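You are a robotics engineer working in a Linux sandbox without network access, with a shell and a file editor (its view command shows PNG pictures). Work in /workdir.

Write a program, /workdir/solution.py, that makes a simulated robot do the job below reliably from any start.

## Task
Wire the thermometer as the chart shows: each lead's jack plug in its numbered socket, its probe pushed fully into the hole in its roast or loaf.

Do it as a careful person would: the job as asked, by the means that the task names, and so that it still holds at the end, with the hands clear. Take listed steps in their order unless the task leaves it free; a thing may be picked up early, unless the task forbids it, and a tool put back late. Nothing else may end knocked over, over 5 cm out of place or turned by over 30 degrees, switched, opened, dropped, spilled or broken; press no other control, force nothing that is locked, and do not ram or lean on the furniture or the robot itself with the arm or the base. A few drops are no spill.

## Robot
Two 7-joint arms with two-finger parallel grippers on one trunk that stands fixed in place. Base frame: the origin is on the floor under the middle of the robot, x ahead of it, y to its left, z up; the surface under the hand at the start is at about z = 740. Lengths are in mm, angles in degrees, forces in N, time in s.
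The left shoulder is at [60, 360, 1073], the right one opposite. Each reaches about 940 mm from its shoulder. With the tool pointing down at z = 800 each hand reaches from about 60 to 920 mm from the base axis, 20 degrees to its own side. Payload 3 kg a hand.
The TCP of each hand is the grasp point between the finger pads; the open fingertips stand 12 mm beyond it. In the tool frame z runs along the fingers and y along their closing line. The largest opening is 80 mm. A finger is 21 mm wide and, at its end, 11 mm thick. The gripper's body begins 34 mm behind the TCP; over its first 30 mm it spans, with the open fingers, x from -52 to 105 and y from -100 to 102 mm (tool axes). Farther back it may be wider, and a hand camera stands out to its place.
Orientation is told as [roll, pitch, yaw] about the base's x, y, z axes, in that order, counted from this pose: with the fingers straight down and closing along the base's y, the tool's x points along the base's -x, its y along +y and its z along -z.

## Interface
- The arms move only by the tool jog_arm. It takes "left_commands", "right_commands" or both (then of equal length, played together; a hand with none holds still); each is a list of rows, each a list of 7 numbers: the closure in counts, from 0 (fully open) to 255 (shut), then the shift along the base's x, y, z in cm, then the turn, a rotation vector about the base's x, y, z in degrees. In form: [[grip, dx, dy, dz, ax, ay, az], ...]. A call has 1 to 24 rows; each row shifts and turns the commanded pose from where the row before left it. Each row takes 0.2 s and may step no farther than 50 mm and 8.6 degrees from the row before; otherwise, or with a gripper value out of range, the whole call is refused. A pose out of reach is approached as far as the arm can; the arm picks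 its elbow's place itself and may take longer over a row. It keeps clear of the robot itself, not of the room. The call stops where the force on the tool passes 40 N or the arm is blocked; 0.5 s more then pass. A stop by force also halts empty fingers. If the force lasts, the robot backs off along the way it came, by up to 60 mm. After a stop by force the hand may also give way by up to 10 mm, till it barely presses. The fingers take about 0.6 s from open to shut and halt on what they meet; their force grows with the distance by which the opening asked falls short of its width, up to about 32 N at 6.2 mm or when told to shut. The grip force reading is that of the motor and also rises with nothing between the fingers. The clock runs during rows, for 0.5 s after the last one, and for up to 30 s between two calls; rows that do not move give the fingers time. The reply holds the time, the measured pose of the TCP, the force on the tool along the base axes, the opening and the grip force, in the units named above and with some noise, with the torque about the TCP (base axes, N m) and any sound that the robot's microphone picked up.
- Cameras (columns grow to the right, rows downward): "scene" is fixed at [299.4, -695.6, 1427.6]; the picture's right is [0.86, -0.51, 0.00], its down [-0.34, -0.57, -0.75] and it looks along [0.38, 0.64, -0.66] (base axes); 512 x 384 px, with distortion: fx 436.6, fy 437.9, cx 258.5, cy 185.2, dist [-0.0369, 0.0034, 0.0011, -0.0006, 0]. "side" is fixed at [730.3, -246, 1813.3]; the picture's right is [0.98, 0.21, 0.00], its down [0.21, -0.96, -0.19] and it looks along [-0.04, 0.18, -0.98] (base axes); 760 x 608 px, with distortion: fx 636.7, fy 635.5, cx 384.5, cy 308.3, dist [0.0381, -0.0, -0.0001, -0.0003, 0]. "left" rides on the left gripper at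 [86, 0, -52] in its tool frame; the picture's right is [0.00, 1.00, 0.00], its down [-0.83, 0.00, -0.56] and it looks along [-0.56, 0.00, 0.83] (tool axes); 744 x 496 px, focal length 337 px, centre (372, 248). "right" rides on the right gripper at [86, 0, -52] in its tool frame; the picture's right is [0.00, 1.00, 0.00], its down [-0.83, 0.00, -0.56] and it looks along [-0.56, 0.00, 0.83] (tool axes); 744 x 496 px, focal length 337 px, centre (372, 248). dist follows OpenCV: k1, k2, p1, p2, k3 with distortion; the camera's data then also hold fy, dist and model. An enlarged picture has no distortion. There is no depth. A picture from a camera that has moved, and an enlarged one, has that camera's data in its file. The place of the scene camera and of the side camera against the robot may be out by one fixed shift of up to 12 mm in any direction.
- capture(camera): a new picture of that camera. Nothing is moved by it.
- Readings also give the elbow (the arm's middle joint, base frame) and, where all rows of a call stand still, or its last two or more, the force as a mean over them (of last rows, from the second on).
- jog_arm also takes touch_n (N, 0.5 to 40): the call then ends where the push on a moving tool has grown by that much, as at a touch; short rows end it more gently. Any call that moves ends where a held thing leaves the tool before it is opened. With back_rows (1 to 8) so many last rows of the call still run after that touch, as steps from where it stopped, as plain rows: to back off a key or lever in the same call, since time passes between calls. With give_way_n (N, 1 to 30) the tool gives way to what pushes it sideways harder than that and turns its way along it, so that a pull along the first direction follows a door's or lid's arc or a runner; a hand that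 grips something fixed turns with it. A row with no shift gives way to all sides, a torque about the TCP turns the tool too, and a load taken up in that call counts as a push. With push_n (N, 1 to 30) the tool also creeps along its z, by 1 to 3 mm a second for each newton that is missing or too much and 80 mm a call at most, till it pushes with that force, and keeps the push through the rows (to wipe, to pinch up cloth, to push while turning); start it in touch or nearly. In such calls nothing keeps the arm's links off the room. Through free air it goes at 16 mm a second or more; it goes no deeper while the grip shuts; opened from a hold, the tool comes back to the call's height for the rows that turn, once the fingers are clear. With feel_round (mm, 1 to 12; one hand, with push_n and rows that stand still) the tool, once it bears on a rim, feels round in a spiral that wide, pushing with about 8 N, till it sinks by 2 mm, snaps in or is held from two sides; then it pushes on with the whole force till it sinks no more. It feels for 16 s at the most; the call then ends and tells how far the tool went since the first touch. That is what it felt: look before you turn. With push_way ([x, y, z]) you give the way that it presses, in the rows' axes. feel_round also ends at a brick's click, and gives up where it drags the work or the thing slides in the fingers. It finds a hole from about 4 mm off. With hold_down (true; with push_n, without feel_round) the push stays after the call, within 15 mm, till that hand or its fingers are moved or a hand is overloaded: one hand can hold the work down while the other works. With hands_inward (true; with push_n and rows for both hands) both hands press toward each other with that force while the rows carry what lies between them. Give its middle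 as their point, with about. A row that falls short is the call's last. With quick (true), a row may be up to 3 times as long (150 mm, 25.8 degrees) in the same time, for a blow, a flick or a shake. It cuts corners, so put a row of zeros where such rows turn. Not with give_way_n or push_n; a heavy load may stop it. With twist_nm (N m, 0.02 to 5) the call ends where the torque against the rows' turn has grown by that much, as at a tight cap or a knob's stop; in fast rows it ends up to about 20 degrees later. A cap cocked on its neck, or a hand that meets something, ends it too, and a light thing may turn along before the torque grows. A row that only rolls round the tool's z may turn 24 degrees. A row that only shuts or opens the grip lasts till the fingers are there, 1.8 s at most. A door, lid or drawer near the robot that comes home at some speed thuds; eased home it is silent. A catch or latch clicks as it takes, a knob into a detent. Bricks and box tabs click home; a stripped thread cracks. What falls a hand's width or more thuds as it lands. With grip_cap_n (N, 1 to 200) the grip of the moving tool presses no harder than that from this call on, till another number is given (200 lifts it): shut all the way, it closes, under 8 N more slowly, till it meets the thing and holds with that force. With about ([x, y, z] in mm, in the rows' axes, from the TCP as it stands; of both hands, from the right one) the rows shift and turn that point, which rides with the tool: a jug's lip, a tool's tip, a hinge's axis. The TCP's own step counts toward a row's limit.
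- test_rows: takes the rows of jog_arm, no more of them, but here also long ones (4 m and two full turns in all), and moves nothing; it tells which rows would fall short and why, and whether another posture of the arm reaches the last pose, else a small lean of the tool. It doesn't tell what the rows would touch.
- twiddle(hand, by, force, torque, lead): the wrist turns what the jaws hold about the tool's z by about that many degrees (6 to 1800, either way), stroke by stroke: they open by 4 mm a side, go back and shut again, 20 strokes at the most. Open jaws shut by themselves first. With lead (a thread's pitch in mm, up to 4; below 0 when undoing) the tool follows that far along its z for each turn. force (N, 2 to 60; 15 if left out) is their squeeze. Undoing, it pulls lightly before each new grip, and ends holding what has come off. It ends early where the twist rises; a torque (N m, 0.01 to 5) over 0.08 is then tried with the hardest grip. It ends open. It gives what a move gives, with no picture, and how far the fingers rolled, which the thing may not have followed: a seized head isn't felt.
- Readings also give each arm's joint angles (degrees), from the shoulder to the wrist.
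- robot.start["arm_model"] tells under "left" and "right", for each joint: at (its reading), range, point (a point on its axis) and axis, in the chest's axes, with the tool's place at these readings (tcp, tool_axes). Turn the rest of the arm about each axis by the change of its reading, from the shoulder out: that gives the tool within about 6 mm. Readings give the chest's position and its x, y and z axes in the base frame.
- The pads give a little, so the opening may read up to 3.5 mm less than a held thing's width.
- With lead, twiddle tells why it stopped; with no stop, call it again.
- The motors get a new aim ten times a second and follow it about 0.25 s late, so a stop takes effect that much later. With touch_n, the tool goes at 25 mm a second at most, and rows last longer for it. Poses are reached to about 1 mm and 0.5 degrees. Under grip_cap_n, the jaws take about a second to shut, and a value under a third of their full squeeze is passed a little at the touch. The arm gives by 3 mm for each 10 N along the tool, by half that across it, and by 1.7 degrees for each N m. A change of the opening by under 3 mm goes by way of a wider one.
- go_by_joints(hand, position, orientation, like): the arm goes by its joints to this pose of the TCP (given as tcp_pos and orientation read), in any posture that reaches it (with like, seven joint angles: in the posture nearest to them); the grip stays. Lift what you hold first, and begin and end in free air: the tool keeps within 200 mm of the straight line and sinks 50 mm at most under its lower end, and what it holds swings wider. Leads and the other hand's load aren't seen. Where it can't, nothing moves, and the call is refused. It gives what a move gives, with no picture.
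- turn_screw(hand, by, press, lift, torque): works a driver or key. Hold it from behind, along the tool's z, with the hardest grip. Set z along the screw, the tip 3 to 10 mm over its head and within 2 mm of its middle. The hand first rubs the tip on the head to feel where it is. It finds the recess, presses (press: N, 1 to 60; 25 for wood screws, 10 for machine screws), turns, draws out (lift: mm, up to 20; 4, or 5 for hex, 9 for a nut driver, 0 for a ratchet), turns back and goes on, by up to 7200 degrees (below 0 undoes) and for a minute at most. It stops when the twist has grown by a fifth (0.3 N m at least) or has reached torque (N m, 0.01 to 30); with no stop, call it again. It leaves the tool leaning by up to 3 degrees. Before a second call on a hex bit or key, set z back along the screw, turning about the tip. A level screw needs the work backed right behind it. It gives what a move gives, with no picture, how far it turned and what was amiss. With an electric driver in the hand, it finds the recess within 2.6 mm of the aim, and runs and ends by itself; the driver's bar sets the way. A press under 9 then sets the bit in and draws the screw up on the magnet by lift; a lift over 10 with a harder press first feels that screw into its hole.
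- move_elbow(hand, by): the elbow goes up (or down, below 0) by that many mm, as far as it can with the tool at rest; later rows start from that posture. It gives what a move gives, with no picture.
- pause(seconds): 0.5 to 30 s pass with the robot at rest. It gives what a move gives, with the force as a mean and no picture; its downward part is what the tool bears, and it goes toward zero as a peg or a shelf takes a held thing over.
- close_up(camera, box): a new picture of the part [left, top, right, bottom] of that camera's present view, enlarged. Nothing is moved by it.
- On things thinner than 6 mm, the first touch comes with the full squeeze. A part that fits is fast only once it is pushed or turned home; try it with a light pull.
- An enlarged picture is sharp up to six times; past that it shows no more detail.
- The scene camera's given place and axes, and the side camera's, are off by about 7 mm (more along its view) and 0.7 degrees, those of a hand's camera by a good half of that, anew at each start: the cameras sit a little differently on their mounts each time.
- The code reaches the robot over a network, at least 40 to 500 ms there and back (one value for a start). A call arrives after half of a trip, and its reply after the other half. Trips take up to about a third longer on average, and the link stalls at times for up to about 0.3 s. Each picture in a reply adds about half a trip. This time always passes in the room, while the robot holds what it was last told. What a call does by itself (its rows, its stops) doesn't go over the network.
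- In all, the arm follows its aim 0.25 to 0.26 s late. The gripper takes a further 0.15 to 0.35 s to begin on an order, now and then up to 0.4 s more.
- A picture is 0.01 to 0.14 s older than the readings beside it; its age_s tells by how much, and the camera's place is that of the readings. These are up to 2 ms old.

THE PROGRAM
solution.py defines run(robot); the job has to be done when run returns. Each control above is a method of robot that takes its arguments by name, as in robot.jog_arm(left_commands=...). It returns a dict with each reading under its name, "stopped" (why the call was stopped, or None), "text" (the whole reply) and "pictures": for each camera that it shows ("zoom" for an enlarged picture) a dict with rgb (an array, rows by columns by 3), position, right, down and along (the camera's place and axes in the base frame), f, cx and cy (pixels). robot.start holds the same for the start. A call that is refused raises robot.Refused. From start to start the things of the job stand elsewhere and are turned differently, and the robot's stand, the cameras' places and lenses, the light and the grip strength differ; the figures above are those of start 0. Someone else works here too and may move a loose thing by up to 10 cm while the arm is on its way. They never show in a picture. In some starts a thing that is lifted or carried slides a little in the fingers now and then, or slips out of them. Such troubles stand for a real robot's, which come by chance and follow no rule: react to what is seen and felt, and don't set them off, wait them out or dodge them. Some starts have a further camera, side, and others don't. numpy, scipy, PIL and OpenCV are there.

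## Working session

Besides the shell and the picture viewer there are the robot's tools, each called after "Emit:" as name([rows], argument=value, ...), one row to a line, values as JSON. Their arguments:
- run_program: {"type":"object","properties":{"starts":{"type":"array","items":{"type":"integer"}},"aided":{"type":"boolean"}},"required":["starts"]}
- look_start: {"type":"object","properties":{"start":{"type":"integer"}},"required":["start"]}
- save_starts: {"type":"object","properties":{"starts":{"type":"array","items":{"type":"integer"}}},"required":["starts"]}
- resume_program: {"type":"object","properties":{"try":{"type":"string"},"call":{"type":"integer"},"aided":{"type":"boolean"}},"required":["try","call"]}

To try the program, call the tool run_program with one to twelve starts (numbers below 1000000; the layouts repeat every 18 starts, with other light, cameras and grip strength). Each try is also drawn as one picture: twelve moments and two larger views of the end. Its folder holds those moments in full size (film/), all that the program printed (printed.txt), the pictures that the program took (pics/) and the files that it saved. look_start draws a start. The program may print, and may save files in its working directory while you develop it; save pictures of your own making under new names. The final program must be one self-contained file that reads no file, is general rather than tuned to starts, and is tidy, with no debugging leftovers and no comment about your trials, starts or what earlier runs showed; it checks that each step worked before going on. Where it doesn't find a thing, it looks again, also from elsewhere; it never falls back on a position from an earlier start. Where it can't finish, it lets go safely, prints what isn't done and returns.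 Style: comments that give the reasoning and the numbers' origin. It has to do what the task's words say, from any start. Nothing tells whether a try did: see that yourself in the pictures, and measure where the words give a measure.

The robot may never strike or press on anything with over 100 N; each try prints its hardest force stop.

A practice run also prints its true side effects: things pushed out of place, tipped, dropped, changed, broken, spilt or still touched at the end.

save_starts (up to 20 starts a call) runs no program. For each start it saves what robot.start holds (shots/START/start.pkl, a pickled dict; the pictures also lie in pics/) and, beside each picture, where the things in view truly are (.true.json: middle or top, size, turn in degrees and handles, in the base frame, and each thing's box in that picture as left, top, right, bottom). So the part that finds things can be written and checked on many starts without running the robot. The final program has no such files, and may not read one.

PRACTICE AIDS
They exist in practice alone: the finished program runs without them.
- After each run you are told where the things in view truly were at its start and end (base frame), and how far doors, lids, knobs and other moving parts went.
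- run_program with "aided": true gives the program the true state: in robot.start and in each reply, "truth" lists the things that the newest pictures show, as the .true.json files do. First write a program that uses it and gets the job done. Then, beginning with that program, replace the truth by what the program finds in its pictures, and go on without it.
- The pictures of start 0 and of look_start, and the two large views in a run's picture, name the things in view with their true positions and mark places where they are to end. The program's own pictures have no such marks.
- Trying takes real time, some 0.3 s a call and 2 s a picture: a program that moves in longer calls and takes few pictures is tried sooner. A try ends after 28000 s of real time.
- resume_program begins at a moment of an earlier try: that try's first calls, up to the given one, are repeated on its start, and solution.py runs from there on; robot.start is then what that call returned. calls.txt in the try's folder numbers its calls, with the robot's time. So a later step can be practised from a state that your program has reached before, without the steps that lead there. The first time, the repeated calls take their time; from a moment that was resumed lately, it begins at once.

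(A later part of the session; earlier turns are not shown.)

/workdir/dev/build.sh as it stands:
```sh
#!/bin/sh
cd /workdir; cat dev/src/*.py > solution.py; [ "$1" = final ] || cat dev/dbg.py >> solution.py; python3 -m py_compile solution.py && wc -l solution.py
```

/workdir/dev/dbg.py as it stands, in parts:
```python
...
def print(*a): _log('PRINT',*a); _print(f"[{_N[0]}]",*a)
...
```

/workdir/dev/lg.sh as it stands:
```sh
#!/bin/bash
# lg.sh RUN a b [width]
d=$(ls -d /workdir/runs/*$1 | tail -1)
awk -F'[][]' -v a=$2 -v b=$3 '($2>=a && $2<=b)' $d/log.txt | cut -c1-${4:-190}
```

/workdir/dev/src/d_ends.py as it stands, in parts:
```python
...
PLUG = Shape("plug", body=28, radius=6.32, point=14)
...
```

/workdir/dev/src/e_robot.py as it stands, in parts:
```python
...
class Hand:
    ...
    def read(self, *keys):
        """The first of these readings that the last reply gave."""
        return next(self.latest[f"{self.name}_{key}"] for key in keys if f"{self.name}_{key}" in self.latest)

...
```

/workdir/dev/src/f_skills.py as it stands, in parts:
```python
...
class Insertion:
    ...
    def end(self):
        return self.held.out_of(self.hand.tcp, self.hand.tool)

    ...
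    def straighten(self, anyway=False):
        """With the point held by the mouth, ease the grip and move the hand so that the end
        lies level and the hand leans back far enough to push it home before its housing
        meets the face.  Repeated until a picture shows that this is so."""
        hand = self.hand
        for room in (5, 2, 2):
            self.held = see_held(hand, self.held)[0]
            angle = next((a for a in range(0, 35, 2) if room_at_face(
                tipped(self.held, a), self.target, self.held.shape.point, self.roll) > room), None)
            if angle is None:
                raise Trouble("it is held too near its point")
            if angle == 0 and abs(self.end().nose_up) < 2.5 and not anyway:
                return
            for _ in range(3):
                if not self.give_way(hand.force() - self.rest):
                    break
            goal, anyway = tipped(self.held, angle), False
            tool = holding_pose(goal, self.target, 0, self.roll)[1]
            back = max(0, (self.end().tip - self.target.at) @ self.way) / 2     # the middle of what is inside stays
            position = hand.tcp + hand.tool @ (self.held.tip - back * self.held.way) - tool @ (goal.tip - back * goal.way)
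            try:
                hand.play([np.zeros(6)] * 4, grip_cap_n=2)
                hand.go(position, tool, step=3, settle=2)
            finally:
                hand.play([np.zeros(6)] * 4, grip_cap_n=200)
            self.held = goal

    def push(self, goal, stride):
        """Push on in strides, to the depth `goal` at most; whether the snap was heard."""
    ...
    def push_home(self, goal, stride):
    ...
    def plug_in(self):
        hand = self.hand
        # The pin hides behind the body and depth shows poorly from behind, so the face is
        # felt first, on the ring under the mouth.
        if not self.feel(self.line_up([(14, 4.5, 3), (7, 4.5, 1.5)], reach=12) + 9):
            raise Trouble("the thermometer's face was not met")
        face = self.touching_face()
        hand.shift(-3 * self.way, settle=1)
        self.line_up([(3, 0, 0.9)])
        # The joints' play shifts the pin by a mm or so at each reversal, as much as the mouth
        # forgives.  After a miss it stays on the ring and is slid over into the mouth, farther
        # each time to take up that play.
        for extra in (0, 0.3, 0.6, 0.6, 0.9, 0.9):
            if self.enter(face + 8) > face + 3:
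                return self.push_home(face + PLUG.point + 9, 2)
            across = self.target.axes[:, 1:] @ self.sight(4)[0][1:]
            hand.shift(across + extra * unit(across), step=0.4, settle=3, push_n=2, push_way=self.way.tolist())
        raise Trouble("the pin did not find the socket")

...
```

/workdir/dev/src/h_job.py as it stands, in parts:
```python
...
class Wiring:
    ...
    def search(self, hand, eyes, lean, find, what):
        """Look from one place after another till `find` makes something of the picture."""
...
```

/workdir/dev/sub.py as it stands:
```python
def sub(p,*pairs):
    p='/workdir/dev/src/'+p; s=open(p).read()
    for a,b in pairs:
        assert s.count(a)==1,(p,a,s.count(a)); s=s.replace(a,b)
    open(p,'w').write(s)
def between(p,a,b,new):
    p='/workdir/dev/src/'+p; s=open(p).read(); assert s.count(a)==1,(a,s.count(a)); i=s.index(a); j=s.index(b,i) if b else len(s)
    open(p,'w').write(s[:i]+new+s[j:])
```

```bash
cd /workdir && dev/lg.sh 029_start44 245 282 200; ls runs | tail -15
```

```text
[245] enter>feel r 13 g 255 [9 0.9 0 ] touch=2.5 -> [701.2 -241.8 792.1] [0 -16 6] F [1 -0.2 -0.2] w 12.8 T [732 -239 785] 90
[246] fit blue probe [714.6 -240.1 783.4] yaw 5.6 up 0.5 q 0.92 tool [-10.7 0.1 11.7] lean 15.0 err [2.6 0.6 -1.5] 90
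[247] straighten>force r 4 g 255 [0 0 0] -> [701.1 -241.8 792.1] [0 -16 6] F [0.2 -0.4 0.3] w 12.8 T [732 -239 785] 90
[248] push_home>straighten r 4 g 255 [0 0 0] grip_=2 -> [701.1 -241.9 792 ] [0 -16 6] F [-0.2 -0.1 -0.1] w 13.8 T [732 -239 785] 90
[249] push_home>straighten r 4 g 255 [-0.2 -0.2 0.7] [0 -1 0] -> [701.2 -242.9 793.1] [0 -17 6] F [-0.3 -0.5 -0.7] w 13.7 T [732 -239 786] 89
[250] push_home>straighten r 4 g 255 [0 0 0] grip_=200 -> [701.2 -242.9 793.1] [0 -17 6] F [-0.1 -0.1 -0.4] w 12.8 T [732 -239 786] 89
[251] fit blue probe [714 -241.9 784.5] yaw 5.7 up -0.4 q 0.93 tool [-10.5 -0 12 ] lean 17.2 err [1.8 -1.1 -1.6] 89
[252] push_home>push r 8 g 255 [5 0.5 0 ] -> [705.2 -241.2 793.7] [0 -17 6] F [-2.6 -0.9 -0.2] w 12.8 T [736 -239 786] 89
[253] push_home>push r 8 g 255 [5 0.5 0 ] -> [710.5 -241.3 792.7] [0 -17 6] F [-2.2 -0.5 0.1] w 12.8 T [741 -238 786] 89
[254] push_home>push r 8 g 255 [5 0.5 0 ] -> [713 -241.2 792.9] [0 -17 6] F [-6.5 -1.4 0.7] w 12.8 T [745 -238 785] 89
[255] push_home>push r 8 g 255 [5 0.5 0 ] -> [719.5 -241.4 792.6] [0 -17 6] F [-5.6 -0.5 0.3] w 12.8 T [750 -237 785] 89
[256] push_home>push r 8 g 255 [5 0.5 0 ] -> [724.2 -239.5 793.5] [0 -17 6] F [-5.7 -0.6 0.2] w 12.8 T [755 -237 785] 89
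[257] push_home>push r 8 g 255 [5 0.5 0 ] -> [728.4 -239.6 793 ] [0 -17 6] F [-4.8 -1.4 0.3] w 12.8 T [760 -236 785] 89
[258] push_home>push r 8 g 255 [5 0.5 0 ] -> [734.5 -238.8 793.6] [0 -17 6] F [-5 -0.4 -0.4] w 12.8 snap T [765 -236 785] 89
[259] open_to r 2 g 181 [0 0 0] -> [734.6 -238.7 793.7] [0 -17 6] F [-0.3 -0.2 -0.3] w 23.1 T [765 -236 785] 90
[260] r 5 g 181 [-19.9 -2.1 40 ] -> [714.9 -242.5 833.5] [0 -17 6] F [-0.1 0.4 -0.9] w 23.1 T [765 -236 785] 90
[261] park>aim_camera l 2 g 0 [1.5 0.4 -1 ] -> [643 240.9 999.6] [0 12 0] F [0.9 0.2 -0.4] w 79.9 T [765 -236 785] 90
[262] survey>park r 5 g 181 [-10 0 66.6] -> [704.6 -240.9 899.6] [0 -17 6] F [0.3 -1.3 -0.1] w 23.1 T [765 -236 785] 90
[263] park>aim_camera r 7 g 0 [-61.3 -78.3 101.7] [-2 29 -6] -> [644.8 -320.2 1001.7] [0 12 0] F [0.3 0.8 0.4] w 80.1 T [765 -236 785] 90
[265] LOOSE yellow probe [550 253] 84 c0; green probe [657 148] 126 c0; red probe [604 -453] -98 c0; 
[265] CHOOSE red probe
[265] STEP seat red probe [603.7 -453.1 746.8] -98 -
[266] test []
[267] grasp>come_down r 15 g 188 [-39.5 -121 -101.7] [-24 -21 -96] -> [604.3 -441 900.6] [0 -16 -98] F [0.6 -0.2 0.1] w 20.7 T [600 -472 748] 90
[268] come_down><genexpr> r 24 g 188 [1 -0.2 -100.6] touch=6 -> [605.2 -440.9 800.1] [0 -16 -98] F [-0.7 0.1 -0.4] w 20.7 T [600 -472 748] 90
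[269] come_down><genexpr> r 1 g 188 [0 0 0] touch=6 -> [605.2 -440.8 800.3] [0 -16 -98] F [-0.1 0.1 -0.1] w 20.7 T [600 -472 748] 90
[270] fit red probe [602.6 -454.4 746.6] yaw -97.9 up -0.2 q 0.84 tool [3.2 0.6 53.7] lean 16.2 err [2.2 0.1 -1.5] 90
[271] grasp r 11 g 188 [0.6 0.2 -30 ] touch=6 -> [603.6 -441.7 771.4] [0 -16 -98] F [-0.1 -0.2 0.6] w 20.7 T [600 -472 748] 90
[272] fit red probe [602.8 -453.3 747.1] yaw -98.1 up -0.0 q 0.90 tool [-5.6 -0 25.3] lean 16.1 err [1.1 0.2 -0.9] 90
[273] close_at>touch_down r 22 g 188 [0 0 -21.4] touch=3 -> [604.9 -442 754.1] [0 -16 -98] F [-0.1 -0.7 -0.3] w 20.7 row 18 changed by as much as was asked; the comm T [600 -472 748] 90
[274] close_at>open_to r 2 g 255 [0 0 0] -> [604.9 -442 754.2] [0 -16 -98] F [-0.1 -0.1 -0.1] w 13.5 T [600 -472 747] 90
[275] carry r 6 g 255 [0 0 60.8] touch=8 -> [603.9 -440.2 811.9] [0 -16 -98] F [0 0.4 0.1] w 0.0 row 6 (right hand): the held thing left the tool T [605 -479 748] 90
[275] PRINT red probe: it slipped out of the fingers
[276] park>aim_camera l 2 g 0 [0.2 -0.3 1.8] -> [644.5 241.5 1001.7] [0 12 0] F [0.6 0 0.5] w 79.9 T [605 -479 748] 90
[277] park>open_to r 2 g 226 [0 0 0] -> [604 -440.3 811.9] [0 -16 -98] F [-0.1 -0.1 -0.2] w 10.0 T [605 -479 748] 90
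[278] survey>park r 6 g 226 [-10 0 88.1] -> [594.4 -439.9 901.5] [0 -16 -98] F [-0.4 0.3 0.5] w 10.0 T [605 -479 748] 90
[279] park>aim_camera r 16 g 0 [48.9 120.7 99.8] [24 21 96] -> [641.9 -320.5 1000.2] [0 12 0] F [0.2 -0.4 1.1] w 80.0 T [605 -479 748] 90
[281] LOOSE yellow probe [550 253] 84 c0; green probe [656 147] 126 c0; red probe [602 -459] -87 c0; 
[281] CHOOSE red probe
[281] STEP seat red probe [602.4 -459.4 746.8] -87 -
[282] test []
028_start1
029_start36
029_start38
029_start39
029_start42
029_start43
029_start44
029_start47
029_start49
029_start50
029_start51
029_start52
029_start53
030_start39
030_start50
```

```bash
cd /workdir && dev/lg.sh 029_start42 228 300 190
```

```text
[228] push_home>straighten l 5 g 255 [0.4 -0.4 2.7] [0 3 1] -> [730.2 -46.1 799.7] [-12 -32 7] F [-0.6 -0.4 -0.3] w 11.9 T [741 -48 789] 88
[229] push_home>straighten l 4 g 255 [0 0 0] grip_=200 -> [730.2 -46.2 799.7] [-12 -32 7] F [-0.2 -0.2 -0.2] w 10.9 T [741 -48 789] 88
[230] fit red plug [737.6 -47.5 787.5] yaw -2.0 up 0.1 q 0.64 tool [-0.9 -0.3 12 ] lean 32.6 err [-0.4 0.4 -1.5] 88
[230] fit red plug [737.4 -47.7 786.5] yaw -3.0 up -4.4 q 0.66 tool [-0.2 -0.3 12.8] lean 37.2 err [-0.6 0.1 -2.7] 88
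[230] fit red plug [739.8 -46.8 788 ] yaw 1.2 up 2.3 q 0.73 tool [-3.1 0.3 12.7] lean 29.9 err [1.8 1.2 -0.8] 88
[231] straighten>force l 4 g 255 [0 0 0] -> [730.2 -46.2 799.7] [-12 -32 7] F [-0.1 0 -0.2] w 10.9 T [741 -48 789] 88
[232] push_home>straighten l 4 g 255 [0 0 0] grip_=2 -> [730.2 -46.3 799.7] [-12 -32 7] F [0.3 0.1 0.2] w 11.9 T [741 -48 789] 88
[233] push_home>straighten l 5 g 255 [0.1 1.8 1.3] [0 0 -2] -> [729.7 -43.2 799.9] [-12 -31 4] F [-0.3 -0.1 -0.5] w 11.9 T [741 -47 790] 85
[234] push_home>straighten l 4 g 255 [0 0 0] grip_=200 -> [729.7 -43.2 799.9] [-12 -31 4] F [-0.1 -0 -0.1] w 10.8 T [741 -47 790] 85
[235] push_home>push l 8 g 255 [2 -0.1 0 ] -> [731 -44.5 799.2] [-12 -31 5] F [-1.4 1.8 -0.3] w 10.8 T [742 -47 790] 85
[236] push>give_way l 2 g 255 [0 0.6 -0.1] -> [731.2 -44.4 799.2] [-12 -31 4] F [-2.1 0.4 0.1] w 10.8 T [743 -47 790] 85
[237] push_home>push l 8 g 255 [2 -0.1 0 ] -> [732.4 -44.9 800.1] [-12 -31 4] F [-3.2 1.1 -0.1] w 10.8 T [744 -47 790] 85
[238] push_home>push l 8 g 255 [2 -0.1 0 ] -> [733.1 -43.6 800.4] [-12 -31 4] F [-2.7 1.1 1.1] w 10.8 T [745 -47 790] 85
[239] push>give_way l 2 g 255 [0 0.3 0.4] -> [733.2 -43.5 800.5] [-12 -31 4] F [-3.4 -0.7 0.5] w 10.8 T [745 -47 790] 85
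[240] push_home>push l 8 g 255 [2 -0.1 0 ] -> [734.5 -45.1 800.2] [-12 -31 4] F [-6.7 2.1 1.1] w 10.8 T [746 -47 790] 85
[241] push>give_way l 2 g 255 [0 0.6 0.4] -> [734.5 -45 800.3] [-12 -31 4] F [-4.5 0.9 -1.2] w 10.8 T [746 -47 790] 85
[242] push_home>push l 8 g 255 [2 -0.1 0 ] -> [736.7 -45.3 799.9] [-12 -31 4] F [-6.3 -0.9 -1 ] w 10.8 T [748 -47 790] 85
[243] push>give_way l 2 g 255 [-0 -0.4 -0.3] -> [736.7 -45.3 799.9] [-12 -31 4] F [-4.9 -0.5 -0.7] w 10.8 T [748 -47 790] 85
[244] push_home>push l 8 g 255 [2 -0.1 0 ] -> [738.8 -46.8 800.7] [-12 -31 4] F [-6 -1.6 -1.5] w 10.8 T [750 -49 790] 85
[245] push>give_way l 2 g 255 [-0 -0.6 -0.5] -> [738.8 -46.9 800.6] [-12 -31 4] F [-4.9 -2.4 -1.2] w 10.8 T [750 -49 790] 85
[246] push_home>push l 8 g 255 [2 -0.1 0 ] -> [740.8 -46.9 800.9] [-12 -31 4] F [-6.2 -2.8 -0.5] w 10.8 T [752 -49 790] 85
[247] push>give_way l 2 g 255 [-0 -1 -0.2] -> [740.8 -46.9 800.9] [-12 -31 4] F [-7 -1.8 0.7] w 10.8 T [752 -49 790] 85
[248] push_home>push l 8 g 255 [2 -0.1 0 ] -> [742.2 -48.3 800.8] [-12 -31 4] F [-6.8 -1.8 -0.4] w 10.8 T [753 -50 790] 85
[249] push>give_way l 2 g 255 [-0 -0.7 -0.1] -> [742 -47.7 799.8] [-12 -31 4] F [-6.3 -0.5 0.4] w 10.8 T [754 -50 790] 85
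[250] push_home>push l 8 g 255 [2 -0.1 0 ] -> [745.2 -48.6 800.3] [-12 -31 4] F [-6.5 -3.1 -0.6] w 10.8 T [756 -51 790] 86
[251] push>give_way l 2 g 255 [-0 -1 -0.2] -> [745.2 -48.7 800.3] [-12 -31 4] F [-6.2 -1.9 0.9] w 10.8 T [756 -51 790] 86
[252] push_home>push l 8 g 255 [2 -0.1 0 ] -> [746.5 -49.8 800 ] [-12 -31 4] F [-7 -1.6 0.5] w 10.8 T [757 -52 789] 86
[253] push>give_way l 2 g 255 [-0 -0.6 0.2] -> [746.7 -50 800 ] [-12 -31 4] F [-7.7 -0.1 1.3] w 10.8 T [757 -52 789] 86
[254] push_home>push l 8 g 255 [2 -0.1 0 ] -> [747.2 -49.9 799.9] [-12 -31 4] F [-6.8 -2.2 -1.4] w 10.8 T [759 -52 789] 87
[255] push>give_way l 2 g 255 [-0 -0.8 -0.5] -> [748.4 -51.2 798.6] [-12 -31 4] F [-6.7 -1.6 -1.7] w 10.8 T [760 -53 789] 87
[256] push_home>push l 8 g 255 [2 -0.1 0 ] -> [751 -52.1 799.4] [-12 -31 4] F [-6.9 -2.8 -0.5] w 10.8 T [762 -53 789] 87
[257] push>give_way l 2 g 255 [-0 -1 -0.2] -> [751 -52.1 799.4] [-12 -31 4] F [-8.1 -2.6 -0.5] w 10.8 T [762 -53 789] 87
[258] push_home>push l 8 g 255 [2 -0.1 0 ] -> [752.9 -52.4 799.8] [-12 -31 4] F [-6.9 -1.9 -1.5] w 10.8 T [764 -54 789] 87
[259] push>give_way l 2 g 255 [-0 -0.7 -0.5] -> [753.3 -52.7 799.7] [-12 -31 4] F [-7 -0.6 0.2] w 10.8 T [764 -54 789] 87
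[260] plug_in>push_home l 4 g 255 [-3 0.1 0 ] -> [752.9 -52.4 799.6] [-12 -31 4] F [0.6 -3.3 -1.7] w 10.8 T [764 -54 789] 88
[261] fit red plug [761.8 -55.4 789 ] yaw -2.0 up 0.2 q 0.60 tool [-1.8 0.1 12.2] lean 31.7 err [0.8 -1.5 0.1] 88
[261] fit red plug [761.7 -55.2 787.2] yaw -1.1 up -7.7 q 0.62 tool [-0.8 0.6 13.6] lean 39.2 err [0.7 -1.2 -2.2] 88
[261] fit red plug [763.1 -55.3 789.3] yaw -1.5 up 1.9 q 0.80 tool [-3.1 0.2 12.7] lean 29.9 err [2.1 -1.3 0.4] 88
[262] straighten>force l 4 g 255 [0 0 0] -> [752.9 -52.3 799.6] [-12 -31 4] F [1.1 -4 -1.8] w 10.8 T [764 -54 789] 88
[263] straighten>give_way l 2 g 255 [-0 -1 -0.6] -> [752.9 -52.4 799.6] [-12 -31 4] F [-1.2 -1.1 0.2] w 10.8 T [764 -54 789] 88
[264] straighten>force l 4 g 255 [0 0 0] -> [752.9 -52.5 799.6] [-12 -31 4] F [-1.7 -2.5 -0.8] w 10.8 T [764 -54 789] 88
[265] straighten>give_way l 2 g 255 [-0 -0.9 -0.3] -> [752.9 -52.5 799.6] [-12 -31 4] F [-1.7 -2.7 0.8] w 10.8 T [764 -54 789] 88
[266] straighten>force l 4 g 255 [0 0 0] -> [752.9 -52.5 799.5] [-12 -31 4] F [-2 -1.5 0.6] w 10.8 T [764 -54 789] 88
[267] straighten>give_way l 2 g 255 [-0 -0.5 0.2] -> [752.9 -52.6 799.6] [-12 -31 5] F [0.4 0.1 -0.4] w 10.8 T [764 -54 789] 88
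[268] push_home>straighten l 4 g 255 [0 0 0] grip_=2 -> [752.9 -52.9 799.4] [-12 -31 4] F [-0.2 -0.4 -0.4] w 11.8 T [764 -55 789] 88
[269] push_home>straighten l 4 g 255 [-0.3 0.4 0.6] [0 -2 0] -> [752.4 -52.4 799.3] [-12 -33 5] F [1.7 -2.5 -1.2] w 11.8 T [763 -54 789] 88
[270] push_home>straighten l 4 g 255 [0 0 0] grip_=200 -> [752.4 -52.4 799.3] [-12 -33 5] F [1.5 -2.4 -0.7] w 10.6 T [763 -54 789] 88
[271] fit red plug [761.8 -55 788.8] yaw -2.1 up 2.4 q 0.74 tool [-2.3 -0 12.5] lean 31.6 err [1.8 -1 -0.1] 88
[272] straighten>force l 4 g 255 [0 0 0] -> [752.4 -52.4 799.3] [-12 -33 5] F [1.3 -2.5 -0.4] w 10.6 T [763 -54 789] 88
[273] straighten>give_way l 2 g 255 [-0 -0.8 -0.1] -> [752.4 -52.5 799.3] [-12 -33 5] F [-0.1 -0.1 -0.1] w 10.6 T [763 -54 789] 88
[274] straighten>force l 4 g 255 [0 0 0] -> [752.4 -52.5 799.3] [-12 -33 5] F [-0.1 -0.6 0.2] w 10.6 T [763 -54 789] 88
[275] push_home>straighten l 4 g 255 [0 0 0] grip_=2 -> [752.4 -52.7 799.3] [-12 -33 5] F [-0.1 -0.9 -0.3] w 11.8 T [763 -54 789] 88
[276] push_home>straighten l 3 g 255 [0 -0.1 0.8] [0 0 1] -> [752.4 -52.4 799.6] [-12 -33 6] F [0.2 -1.4 -1.5] w 11.8 T [763 -55 789] 88
[277] push_home>straighten l 4 g 255 [0 0 0] grip_=200 -> [752.4 -52.5 799.7] [-12 -33 6] F [-0.4 -1 -2.2] w 10.8 T [763 -55 789] 88
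[278] fit red plug [760.2 -55.9 788.9] yaw -1.7 up 1.6 q 0.77 tool [-1.8 -0.1 12.3] lean 31.9 err [0.2 -1 0 ] 88
[279] straighten>force l 4 g 255 [0 0 0] -> [752.4 -52.4 799.7] [-12 -33 6] F [-0.6 -0.5 -2.8] w 10.8 T [763 -55 789] 88
[280] straighten>give_way l 2 g 255 [-0 -0.2 -0.9] -> [752.4 -52.5 799.7] [-12 -33 6] F [-1 0.2 -1.7] w 10.8 T [763 -55 789] 88
[281] straighten>force l 4 g 255 [0 0 0] -> [752.4 -52.4 799.6] [-12 -33 6] F [-0.3 -0.2 -0.6] w 10.8 T [763 -55 789] 88
[282] push_home>straighten l 4 g 255 [0 0 0] grip_=2 -> [752.4 -52.5 799.5] [-12 -33 5] F [-0.2 -0.5 -0.4] w 12.0 T [763 -55 789] 88
[283] push_home>straighten l 3 g 255 [-0.1 -0 0.6] [0 0 1] -> [753.3 -53.2 799 ] [-12 -33 6] F [0.4 -0.6 -0.7] w 12.0 T [763 -55 789] 88
[284] push_home>straighten l 4 g 255 [0 0 0] grip_=200 -> [753.2 -52.8 799.5] [-12 -33 6] F [0.9 -2.2 -1.6] w 10.9 T [763 -55 789] 88
[285] push_home>push l 8 g 255 [2 -0.1 0 ] -> [753.3 -52.9 799.5] [-12 -33 6] F [-5.7 -0.1 0.4] w 10.9 T [763 -55 789] 88
[286] push_home>push l 8 g 255 [2 -0.1 0 ] -> [753.6 -54.3 797.7] [-12 -33 6] F [-6.4 -1.4 -0.5] w 10.9 T [765 -56 789] 88
[287] push>give_way l 2 g 255 [-0 -0.5 -0.2] -> [754.1 -54.7 797.7] [-12 -33 6] F [-6.8 -1.1 -0.4] w 10.9 T [766 -56 789] 88
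[288] push_home>push l 8 g 255 [2 -0.1 0 ] -> [755.8 -55.1 798.1] [-12 -33 6] F [-7 -1.9 -0.4] w 10.9 T [767 -57 789] 88
[289] push>give_way l 2 g 255 [-0 -0.7 -0.1] -> [755.8 -55.1 798.1] [-12 -33 6] F [-7.3 -2.1 -0.3] w 10.9 T [767 -57 789] 88
[290] push_home>push l 8 g 255 [2 -0.1 0 ] -> [758.3 -55.2 797.3] [-12 -33 6] F [-7.3 -1.9 0 ] w 10.9 T [770 -57 788] 89
[291] push>give_way l 2 g 255 [-0 -0.7 0 ] -> [758.3 -55.2 797.3] [-12 -33 6] F [-8 -1.5 -0.2] w 10.9 T [770 -57 788] 89
[292] push_home>push l 8 g 255 [2 -0.1 0 ] -> [759.3 -56.1 798.6] [-12 -33 6] F [-6.4 -2.8 -1.6] w 10.9 T [772 -58 788] 89
[293] push>give_way l 2 g 255 [-0 -1 -0.5] -> [759.3 -56.2 798.6] [-12 -33 6] F [-5.1 -1.7 -1 ] w 10.9 T [772 -58 788] 89
[294] push_home>push l 8 g 255 [2 -0.1 0 ] -> [762.1 -56.9 797.9] [-12 -33 6] F [-5.8 -1.8 -0.8] w 10.9 T [773 -59 788] 90
[295] push>give_way l 2 g 255 [-0 -0.7 -0.3] -> [762.1 -56.9 797.9] [-12 -33 6] F [-6.4 -2.2 -1.8] w 10.9 T [773 -59 788] 90
[296] push_home>push l 8 g 255 [2 -0.1 0 ] -> [763.8 -58.3 797.5] [-12 -33 6] F [-4.5 -3.6 -2.4] w 10.9 T [776 -59 788] 90
[297] push>give_way l 2 g 255 [-0 -1 -0.8] -> [763.8 -58.3 797.5] [-12 -33 6] F [-4.8 -2.7 -0.5] w 10.9 T [776 -59 788] 90
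[298] push_home>push l 8 g 255 [2 -0.1 0 ] -> [767 -58.4 797.3] [-12 -33 6] F [-4.5 -3.5 -0.9] w 10.9 T [778 -60 788] 91
[299] push>give_way l 2 g 255 [-0 -1 -0.3] -> [767 -58.5 797.2] [-12 -33 6] F [-6.8 -0.8 0.4] w 10.9 T [778 -60 788] 91
[300] push_home>push l 8 g 255 [2 -0.1 0 ] -> [767.6 -59.1 797 ] [-12 -33 6] F [-8 -1.2 -0.1] w 11.0 T [779 -60 788] 91
```

```bash
cd /workdir && dev/lg.sh 029_start42 200 228 170
```

```text
[200] close_at>open_to l 2 g 255 [0 0 0] -> [580.1 175.5 756 ] [0 -25 90] F [-0.1 0.3 0.2] w 10.9 T [580 186 746] 91
[201] carry l 5 g 255 [0 0 59] touch=8 -> [577.7 174.5 815.2] [0 -25 90] F [0.2 0.2 0.1] w 10.9 T [579 185 805] 91
[202] fit red plug [578.5 182.9 805 ] yaw 88.8 up 1.5 q 0.72 tool [-4.7 -0.1 12.7] lean 23.4 err [0.9 0.4 0.1] 91
[203] carry l 1 g 255 [2.4 1 -0.2] touch=8 -> [581.2 176.2 815.2] [0 -25 90] F [0.5 -0.2 1.6] w 10.9 T [582 186 805] 91
[204] carry l 16 g 255 [36.7 -220.4 -0.2] [-9 -7 -90] touch=8 -> [618.2 -43.7 813.6] [-11 -23 4] F [-1 -0.7 0 ] w 10.9 T [629 -45 805] 90
[205] carry l 7 g 255 [78.3 -2.5 -20.3] touch=8 -> [697.2 -46.4 793 ] [-11 -23 4] F [-0.7 -0.4 -0.2] w 10.9 T [707 -48 784] 90
[206] __init__>force l 4 g 255 [0 0 0] -> [697.1 -46.5 793 ] [-11 -23 4] F [-0.1 0 -0 ] w 10.9 T [707 -48 784] 90
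[207] fit red plug [704.6 -47.9 782.7] yaw -0.1 up -0.3 q 0.89 tool [-3.6 0.2 12.2] lean 23.6 err [0.6 0.1 -1.3] 90
[207] circ [764.2 -47.8 787 ] yaw -1.5 q 1.00 n 34
[207] off [31.6 0.9 4.5] twist [0.3 -1.3 -1.4]
[208] plug_in>line_up l 11 g 255 [17.5 1.3 -0.8] [0 -1 -1] touch=4 -> [713.9 -45.2 792.9] [-11 -24 3] F [0.2 0.2 -0.2] w 10.9 T [725 -47 784] 91
[209] fit red plug [722.7 -46.3 782 ] yaw -1.9 up 1.3 q 0.85 tool [-3.8 0.1 12.3] lean 23.4 err [0.7 0.6 -1.9] 91
[209] circ [764.3 -47.2 786.4] yaw -1.5 q 1.00 n 20
[209] off [13.6 0.4 3.7] twist [-0.2 0.3 0.4]
[210] plug_in>line_up l 6 g 255 [6.6 0.2 -0.8] touch=4 -> [722.8 -44.2 792.6] [-11 -24 3] F [0.1 -0.1 -0.3] w 10.9 T [732 -46 783] 91
[211] fit red plug [729.8 -46 781.7] yaw -1.8 up 1.2 q 0.89 tool [-3.6 0.1 12.1] lean 23.5 err [0.8 -0.1 -1.2] 91
[211] circ [764.4 -48 786.8] yaw -1.5 q 1.00 n 21
[211] off [6.6 -0.9 4.5] twist [-0.2 0.2 0.3]
[212] plug_in>feel l 23 g 255 [15.6 -0.4 0 ] touch=2.5 -> [728.9 -44.9 791 ] [-11 -24 3] F [0.4 -0.5 -0.2] w 10.9 row 13 changed by as much as was asked; the comm T [739 
[213] plug_in l 2 g 255 [-3 0.1 0 ] -> [725.5 -44.6 791.2] [-11 -24 3] F [-0.7 0.8 0.3] w 10.9 T [736 -47 782] 91
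[214] fit red plug [733 -47.2 782 ] yaw -2.1 up 1.3 q 0.90 tool [-3.7 0.1 12.2] lean 23.5 err [0.1 -0.3 0.1] 91
[214] circ [765.1 -48.8 787.6] yaw -1.5 q 0.95 n 19
[214] off [4.1 -0.5 4.9] twist [-0.1 0.3 0.6]
[215] plug_in>line_up l 5 g 255 [1.1 -0.5 4.9] touch=4 -> [725.3 -45.2 795.6] [-11 -24 3] F [0 0.3 0 ] w 10.9 T [736 -47 787] 91
[216] fit red plug [734.1 -46.1 786.5] yaw -2.1 up 1.4 q 0.92 tool [-3.8 0.1 12.2] lean 23.4 err [1.1 0.9 -0.4] 91
[216] circ [765.2 -47 787.3] yaw -1.5 q 0.94 n 17
[216] off [3.1 0.2 0.1] twist [-0.2 0.4 0.6]
[217] enter>feel l 17 g 255 [11.6 -0.3 0 ] touch=2.5 -> [730 -45.4 795.9] [-11 -24 3] F [-0.6 0.3 0.2] w 10.9 row 7 changed by as much as was asked; the comma T [741 -47 
[218] enter>feel l 10 g 255 [6.9 -0.2 0 ] touch=2.5 -> [731.6 -44.8 796.1] [-11 -24 3] F [-0.5 1.2 -0.7] w 10.9 row 5 changed by as much as was asked; the comma T [742 -4
[219] enter>feel l 8 g 255 [5.3 -0.1 0 ] touch=2.5 -> [732.1 -44.8 796.1] [-11 -24 3] F [0.7 1.5 0.1] w 10.9 row 2 changed by as much as was asked; the comma T [743 -47 7
[220] fit red plug [740.1 -47.6 787.3] yaw -2.2 up 1.5 q 0.94 tool [-3.6 0 12.1] lean 23.3 err [0.1 -0.7 -0.7] 91
[221] straighten>force l 4 g 255 [0 0 0] -> [732.1 -44.8 796 ] [-11 -24 3] F [0.1 1 -0.2] w 10.9 T [743 -47 788] 91
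[222] push_home>straighten l 4 g 255 [0 0 0] grip_=2 -> [732.1 -44.8 796 ] [-11 -24 3] F [0.1 0.4 -0 ] w 11.8 T [743 -47 788] 91
[223] push_home>straighten l 13 g 255 [-1.7 -0.5 -0.2] [-1 -10 3] -> [728.9 -45.9 797.1] [-12 -35 6] F [-0.6 0.6 -0.5] w 11.8 T [741 -47 788] 91
[224] push_home>straighten l 4 g 255 [0 0 0] grip_=200 -> [728.9 -45.9 797.1] [-12 -35 6] F [0 0.1 -0.1] w 11.0 T [741 -47 788] 91
[225] fit red plug [737.5 -48.6 788.1] yaw -2.4 up 4.7 q 0.72 tool [-2.2 -0.4 12.4] lean 30.9 err [-0.4 -1.7 0.4] 91
[226] straighten>force l 4 g 255 [0 0 0] -> [728.9 -45.8 797.1] [-12 -35 6] F [0 0.2 -0.1] w 11.0 T [741 -47 788] 91
[227] push_home>straighten l 4 g 255 [0 0 0] grip_=2 -> [728.8 -46 797.1] [-12 -35 6] F [0.1 -0 -0 ] w 11.9 T [741 -48 788] 91
[228] push_home>straighten l 5 g 255 [0.4 -0.4 2.7] [0 3 1] -> [730.2 -46.1 799.7] [-12 -32 7] F [-0.6 -0.4 -0.3] w 11.9 T [741 -48 789] 88
```

```bash
cd /workdir && cat > dev/ins.py <<'E'
# statistics of the plug insertions in run logs
import sys,re,glob,numpy as np
def nums(s): return np.array([float(x) for x in s.split()])
for d in sorted(sum([glob.glob('/workdir/runs/'+a+'*') for a in sys.argv[1:]],[])):
    try: L=open(glob.glob(d+'/**/log.txt',recursive=True)[0]).read().split('\n')
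    except Exception: continue
    cur=None
    for l in L:
        if 'STEP' in l:
            cur=dict(name=l.split('STEP ')[1][:16],n=l.split()[0],face=None,ent=None,st=0,push=[],lean=None,slides=0) if 'seat' in l and 'plug' in l else None
        if not cur: continue
        m=re.search(r'-> \[([^\]]*)\] \[([^\]]*)\] F \[([^\]]*)\]',l)
        if 'fit ' in l and 'lean' in l:
            ll=float(l.split('lean ')[1].split()[0])
            if cur['st']==0 and not cur['push']: cur['lean']=ll
            cur['lean2']=ll
        if not m: continue
        p,o,F=map(nums,m.groups())
        if 'plug_in>feel' in l: cur['face']=p[0]
        if 'push_=2' in l: cur['slides']+=1
        if 'enter>feel' in l: cur['ent']=p[0]
        if 'grip_=2 ' in l: cur['st']+=1
        if '>push ' in l:
            if not cur['push']: cur['p0']=p[0]
            cur['push'].append(F[0]); cur['last']=p[0]
        if 'snap' in l and cur['face']:
            print(d[-12:],cur['n'],cur['name'],'lean %.0f>%.0f'%(cur['lean'],cur['lean2']),'slides',cur['slides'],'ent %.1f'%(cur['ent']-cur['face']),'st',cur['st'],'snap at %.1f'%(p[0]-cur['face']),'F',' '.join('%.0f'%-f for f in cur['push'])); cur=None
E
python3 dev/ins.py 029
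```

```text
/029_start36 [16] seat blue plug [ lean 25>35 slides 0 ent 3.6 st 2 snap at 13.1 F 2 0 4 6 8 6 7
/029_start36 [73] seat red plug [5 lean 25>36 slides 0 ent 4.8 st 1 snap at 13.3 F 2 2 5 6 6 6
/029_start36 [124] seat yellow plug lean 24>31 slides 0 ent 3.5 st 1 snap at 12.8 F 2 2 4 7 6 6
/029_start36 [185] seat green plug  lean 29>32 slides 0 ent 5.6 st 1 snap at 14.6 F 2 4 6 6 7
/029_start38 [16] seat yellow plug lean 23>34 slides 0 ent 3.6 st 1 snap at 11.1 F 2 2 5 7 5 6
/029_start38 [69] seat red plug [5 lean 25>33 slides 2 ent 4.5 st 1 snap at 13.4 F 2 2 5 6 6 5
/029_start38 [144] seat blue plug [ lean 25>32 slides 0 ent 3.3 st 3 snap at 10.9 F 2 2 4 6 7 7
/029_start38 [255] seat green plug  lean 22>38 slides 0 ent 6.5 st 3 snap at 12.9 F 2 2 3 9 7 7
/029_start39 [16] seat blue plug [ lean 24>33 slides 0 ent 4.8 st 1 snap at 13.4 F 2 2 5 7 5 7
/029_start39 [65] seat yellow plug lean 25>35 slides 1 ent 3.5 st 1 snap at 12.3 F 1 2 5 5 6
/029_start39 [113] seat red plug [5 lean 24>31 slides 0 ent 3.5 st 1 snap at 11.2 F 2 3 5 7 6
/029_start39 [173] seat green plug  lean 24>32 slides 0 ent 3.5 st 1 snap at 12.3 F 2 2 2 4 7 6 6
/029_start42 [16] seat blue plug [ lean 23>31 slides 0 ent 3.9 st 3 snap at 12.1 F 1 1 3 5 7 6
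/029_start42 [77] seat green plug  lean 23>32 slides 1 ent 7.4 st 2 snap at 12.1 F 1 4 6 6 6
/029_start42 [134] seat yellow plug lean 23>31 slides 0 ent 3.7 st 1 snap at 11.0 F 2 2 3 7 6 6
/029_start42 [317] seat red plug [5 lean 23>31 slides 0 ent 3.2 st 1 snap at 13.9 F 2 2 6 7 8 6 6
/029_start43 [16] seat blue plug [ lean 23>39 slides 0 ent 4.4 st 4 snap at 14.0 F 3 4 6 11 9 9 10 4 6
/029_start43 [91] seat yellow plug lean 25>32 slides 0 ent 3.5 st 1 snap at 13.5 F 3 0 4 6 6 6
/029_start43 [175] seat red plug [6 lean 22>31 slides 1 ent 5.0 st 1 snap at 13.3 F 3 2 4 7 9 7 7
/029_start43 [246] seat green plug  lean 28>34 slides 0 ent 5.9 st 1 snap at 12.3 F 2 5 7 6 6
/029_start44 [16] seat blue plug [ lean 24>32 slides 0 ent 4.9 st 1 snap at 12.3 F 2 3 5 8 7 6
/029_start44 [66] seat yellow plug lean 22>32 slides 0 ent 6.0 st 1 snap at 11.5 F 2 3 5 6 6
/029_start44 [114] seat red plug [5 lean 24>33 slides 0 ent 5.4 st 1 snap at 12.4 F 2 1 4 6 8 7
/029_start44 [175] seat green plug  lean 22>35 slides 0 ent 4.4 st 1 snap at 11.0 F 3 2 3 6 9 7
/029_start47 [16] seat yellow plug lean 22>32 slides 1 ent 3.7 st 2 snap at 12.6 F 2 2 4 7 6 6
/029_start47 [77] seat red plug [6 lean 23>31 slides 0 ent 4.9 st 2 snap at 11.3 F 1 3 5 6 6 6
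/029_start47 [150] seat blue plug [ lean 25>31 slides 0 ent 4.2 st 2 snap at 11.6 F 2 3 5 6 6
/029_start47 [242] seat green plug  lean 28>33 slides 0 ent 3.3 st 1 snap at 12.6 F 2 2 4 6 6 6
/029_start49 [16] seat red plug [6 lean 25>33 slides 0 ent 5.2 st 1 snap at 11.8 F 2 3 6 7 6
/029_start49 [63] seat yellow plug lean 23>31 slides 0 ent 5.2 st 1 snap at 13.4 F 2 3 6 6 6
/029_start49 [130] seat blue plug [ lean 24>33 slides 1 ent 5.3 st 2 snap at 11.0 F 3 5 6 6 6
/029_start49 [200] seat green plug  lean 24>30 slides 0 ent 3.6 st 2 snap at 10.7 F 2 3 5 7 5
/029_start50 [16] seat yellow plug lean 25>32 slides 0 ent 5.3 st 1 snap at 13.1 F 2 3 5 8 6 7
/029_start50 [66] seat red plug [5 lean 25>31 slides 0 ent 4.6 st 1 snap at 13.6 F 3 2 4 7 6 6
/029_start50 [112] seat blue plug [ lean 24>32 slides 1 ent 7.6 st 1 snap at 11.8 F 4 6 6 6
/029_start50 [169] seat green plug  lean 25>33 slides 0 ent 4.5 st 1 snap at 12.3 F 2 2 5 7 6 6
/029_start51 [18] seat blue plug [ lean 24>31 slides 1 ent 5.6 st 3 snap at 11.9 F 4 7 7 6 6
/029_start51 [82] seat red plug [6 lean 24>33 slides 1 ent 7.8 st 1 snap at 12.2 F 4 6 8 6
/029_start51 [132] seat yellow plug lean 24>33 slides 1 ent 5.7 st 1 snap at 12.4 F 3 6 6 6
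/029_start51 [197] seat green plug  lean 24>31 slides 0 ent 5.8 st 1 snap at 11.2 F 2 5 6 7 7
/029_start52 [16] seat yellow plug lean 24>32 slides 0 ent 4.6 st 1 snap at 12.0 F 2 3 6 8 6
/029_start52 [110] seat green plug  lean 24>31 slides 0 ent 4.6 st 3 snap at 12.6 F 2 3 6 8 6
/029_start52 [202] seat red plug [6 lean 25>39 slides 0 ent 4.2 st 2 snap at 12.8 F 2 2 7 8 8 7
/029_start52 [256] seat blue plug [ lean 27>31 slides 1 ent 6.8 st 1 snap at 10.5 F 4 6 6 6
/029_start53 [16] seat blue plug [ lean 24>34 slides 0 ent 6.2 st 1 snap at 13.3 F 2 4 7 6 7
/029_start53 [66] seat yellow plug lean 25>32 slides 1 ent 6.9 st 1 snap at 12.1 F 4 6 6 6
/029_start53 [148] seat green plug  lean 25>32 slides 0 ent 3.5 st 1 snap at 11.0 F 0 2 4 6 8 7
/029_start53 [218] seat red plug [5 lean 27>32 slides 0 ent 3.8 st 1 snap at 12.0 F 2 2 5 7 6 7
```

```bash
cd /workdir && cat > dev/ins2.py <<'E'
import sys,re,glob,numpy as np
rows=[]
for d in sorted(sum([glob.glob('/workdir/runs/'+a+'*') for a in sys.argv[1:]],[])):
    try: L=open(glob.glob(d+'/**/log.txt',recursive=True)[0]).read().split('\n')
    except Exception: continue
    st=0;best=None;out=[]
    for l in L:
        if 'STEP' in l:
            if out and kind=='plug': print(d[-8:],n,' | '.join(out))
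            out=[];st=0;best=None;n=l.split()[0]; kind='plug' if 'plug' in l else 'probe'
        m=re.search(r'fit .* up (\S+) q (\S+) tool \[([^\]]*)\] lean (\S+) err \[([^\]]*)\] (\d+)',l)
        if m:
            if best is None or float(m[2])>best[1]: best=(float(m[1]),float(m[2]),float(m[4]),int(m[6])-90)
            continue
        if best and ('straighten' in l or '>push ' in l): out.append('up %.1f(%d) q%.2f l%.0f'%(best[0],best[3],best[1],best[2]))
        best=None
E
python3 dev/ins2.py 029
```

```text
_start36 [16] up -0.5(-1) q0.94 l25 | up 2.3(2) q0.82 l32 | up -0.9(-1) q0.80 l35
_start36 [73] up 0.4(0) q0.98 l25 | up -0.8(1) q0.83 l36
_start36 [124] up 0.1(-1) q0.95 l24 | up 0.5(0) q0.88 l31
_start36 [185] up 0.5(0) q0.95 l29 | up 1.2(0) q0.82 l32
_start38 [16] up 1.6(1) q0.92 l23 | up 0.8(1) q0.81 l34
_start38 [69] up 0.7(1) q0.96 l25 | up 0.4(1) q0.76 l33
_start38 [144] up 0.2(0) q0.98 l25 | up 3.2(2) q0.86 l32 | up 2.1(-1) q0.83 l32
_start38 [255] up 3.0(3) q0.89 l22 | up 1.6(-1) q0.74 l32 | up -4.0(-1) q0.96 l38
_start39 [16] up 0.8(0) q0.96 l24 | up 1.3(1) q0.88 l33
_start39 [65] up -0.1(-1) q1.00 l25 | up -2.0(1) q0.81 l35
_start39 [113] up -0.4(-1) q0.98 l24 | up 1.5(1) q0.98 l31
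_start39 [173] up 0.6(0) q0.94 l24 | up 2.1(2) q0.85 l32
_start42 [16] up 1.4(1) q0.94 l23 | up 4.0(4) q0.83 l31 | up 1.7(1) q0.87 l31
_start42 [77] up 0.6(0) q0.94 l23 | up 2.6(3) q0.82 l32 | up -0.1(0) q0.84 l32
_start42 [134] up -0.0(0) q0.96 l23 | up 0.2(1) q0.82 l31
_start42 [189] up 1.5(1) q0.94 l23 | up 4.7(1) q0.72 l31 | up 2.3(-2) q0.73 l30 | up 1.9(-2) q0.80 l30 | up 2.4(-2) q0.74 l32 | up 1.6(-2) q0.77 l32
_start42 [317] up 0.8(0) q0.95 l23 | up 1.4(1) q0.88 l31
_start43 [16] up 1.9(1) q0.88 l23 | up 1.9(3) q0.70 l33 | up -3.9(1) q0.76 l39 | up 3.6(3) q0.85 l36 | up 0.6(1) q0.86 l39
_start43 [91] up -0.2(0) q0.92 l25 | up 0.5(1) q0.88 l32
_start43 [175] up 0.3(0) q0.94 l22 | up 1.7(1) q0.76 l31
_start43 [246] up -0.4(-1) q0.87 l28 | up 1.9(1) q0.78 l34
_start44 [16] up 0.0(0) q0.98 l24 | up 1.9(2) q0.90 l32
_start44 [66] up 1.9(2) q1.00 l22 | up 1.1(1) q0.90 l32
_start44 [114] up -0.0(0) q1.00 l24 | up 2.0(2) q0.91 l33
_start44 [175] up 1.1(1) q0.96 l22 | up -1.2(-2) q0.82 l35
_start47 [16] up 2.5(2) q1.00 l22 | up 3.3(3) q0.90 l31 | up 0.7(0) q0.88 l32
_start47 [77] up 0.4(0) q0.98 l23 | up 2.6(2) q0.96 l30 | up 1.3(1) q0.98 l31
_start47 [150] up -0.5(-1) q0.93 l25 | up 2.5(2) q0.95 l30 | up -0.6(-1) q0.93 l31
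_start47 [242] up 0.3(0) q0.93 l28 | up 1.3(0) q0.72 l33
_start49 [16] up 0.9(1) q0.96 l25 | up 0.2(0) q0.87 l33
_start49 [63] up -0.2(-1) q0.98 l23 | up 2.1(1) q0.90 l31
_start49 [130] up 0.3(0) q0.91 l24 | up 2.2(2) q0.83 l32 | up 1.0(1) q0.84 l33
_start49 [200] up 0.4(0) q0.95 l24 | up 1.7(1) q0.92 l30 | up 1.8(1) q0.88 l30
_start50 [16] up -0.2(-1) q0.96 l25 | up 1.4(1) q0.88 l32
_start50 [66] up -0.2(0) q0.96 l25 | up 1.1(1) q0.88 l31
_start50 [112] up 0.4(0) q0.94 l24 | up 2.0(2) q0.88 l32
_start50 [169] up 0.2(0) q0.91 l25 | up 1.8(1) q0.84 l33
_start51 [18] up 0.5(0) q0.98 l24 | up 4.0(2) q0.80 l30 | up 1.7(-1) q0.80 l31
_start51 [82] up 0.4(0) q1.00 l24 | up 1.3(2) q0.71 l33
_start51 [132] up -0.1(-1) q0.98 l24 | up 1.2(1) q0.90 l33
_start51 [197] up -0.3(-1) q0.82 l24 | up 2.3(2) q0.86 l31
_start52 [16] up -0.1(-1) q1.00 l24 | up 1.7(1) q0.88 l32
_start52 [110] up 0.4(0) q0.96 l24 | up 2.7(2) q0.93 l30 | up 0.7(0) q0.85 l31
_start52 [202] up -0.1(0) q0.98 l25 | up -3.5(0) q0.76 l37 | up -2.2(3) q0.76 l39
_start52 [256] up -2.3(-3) q0.92 l27 | up 2.3(0) q0.87 l31
_start53 [16] up 1.2(1) q0.94 l24 | up 2.3(2) q0.86 l34
_start53 [66] up -0.1(0) q1.00 l25 | up 0.8(1) q0.85 l32
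_start53 [148] up 0.1(0) q1.00 l25 | up 2.2(2) q0.85 l32
_start53 [218] up 0.2(0) q0.92 l27 | up 0.7(0) q0.96 l32
```

```bash
cd /workdir && python3 - <<'E'
import sys
sys.path.insert(0,'/workdir/dev')
from sub import *
sub('f_skills.py',
("        for room in (5, 2, 2):\n", "        # Once the hand leans back its camera looks along the end, and judges the tilt only to 4 degrees.\n        for room, tilt in ((5, 2.5), (2, 5), (2, 5)):\n"),
("abs(self.end().nose_up) < 2.5 and not anyway", "abs(self.end().nose_up) < tilt and not anyway"),
("                return self.push_home(face + PLUG.point + 9, 2)\n",
 "                self.push(face + 4.5, 2)    # past its tapered nose, so that the mouth holds it\n                return self.push_home(face + PLUG.point + 5, 2)\n"),
)
E
dev/build.sh
```

```text
1810 solution.py
```

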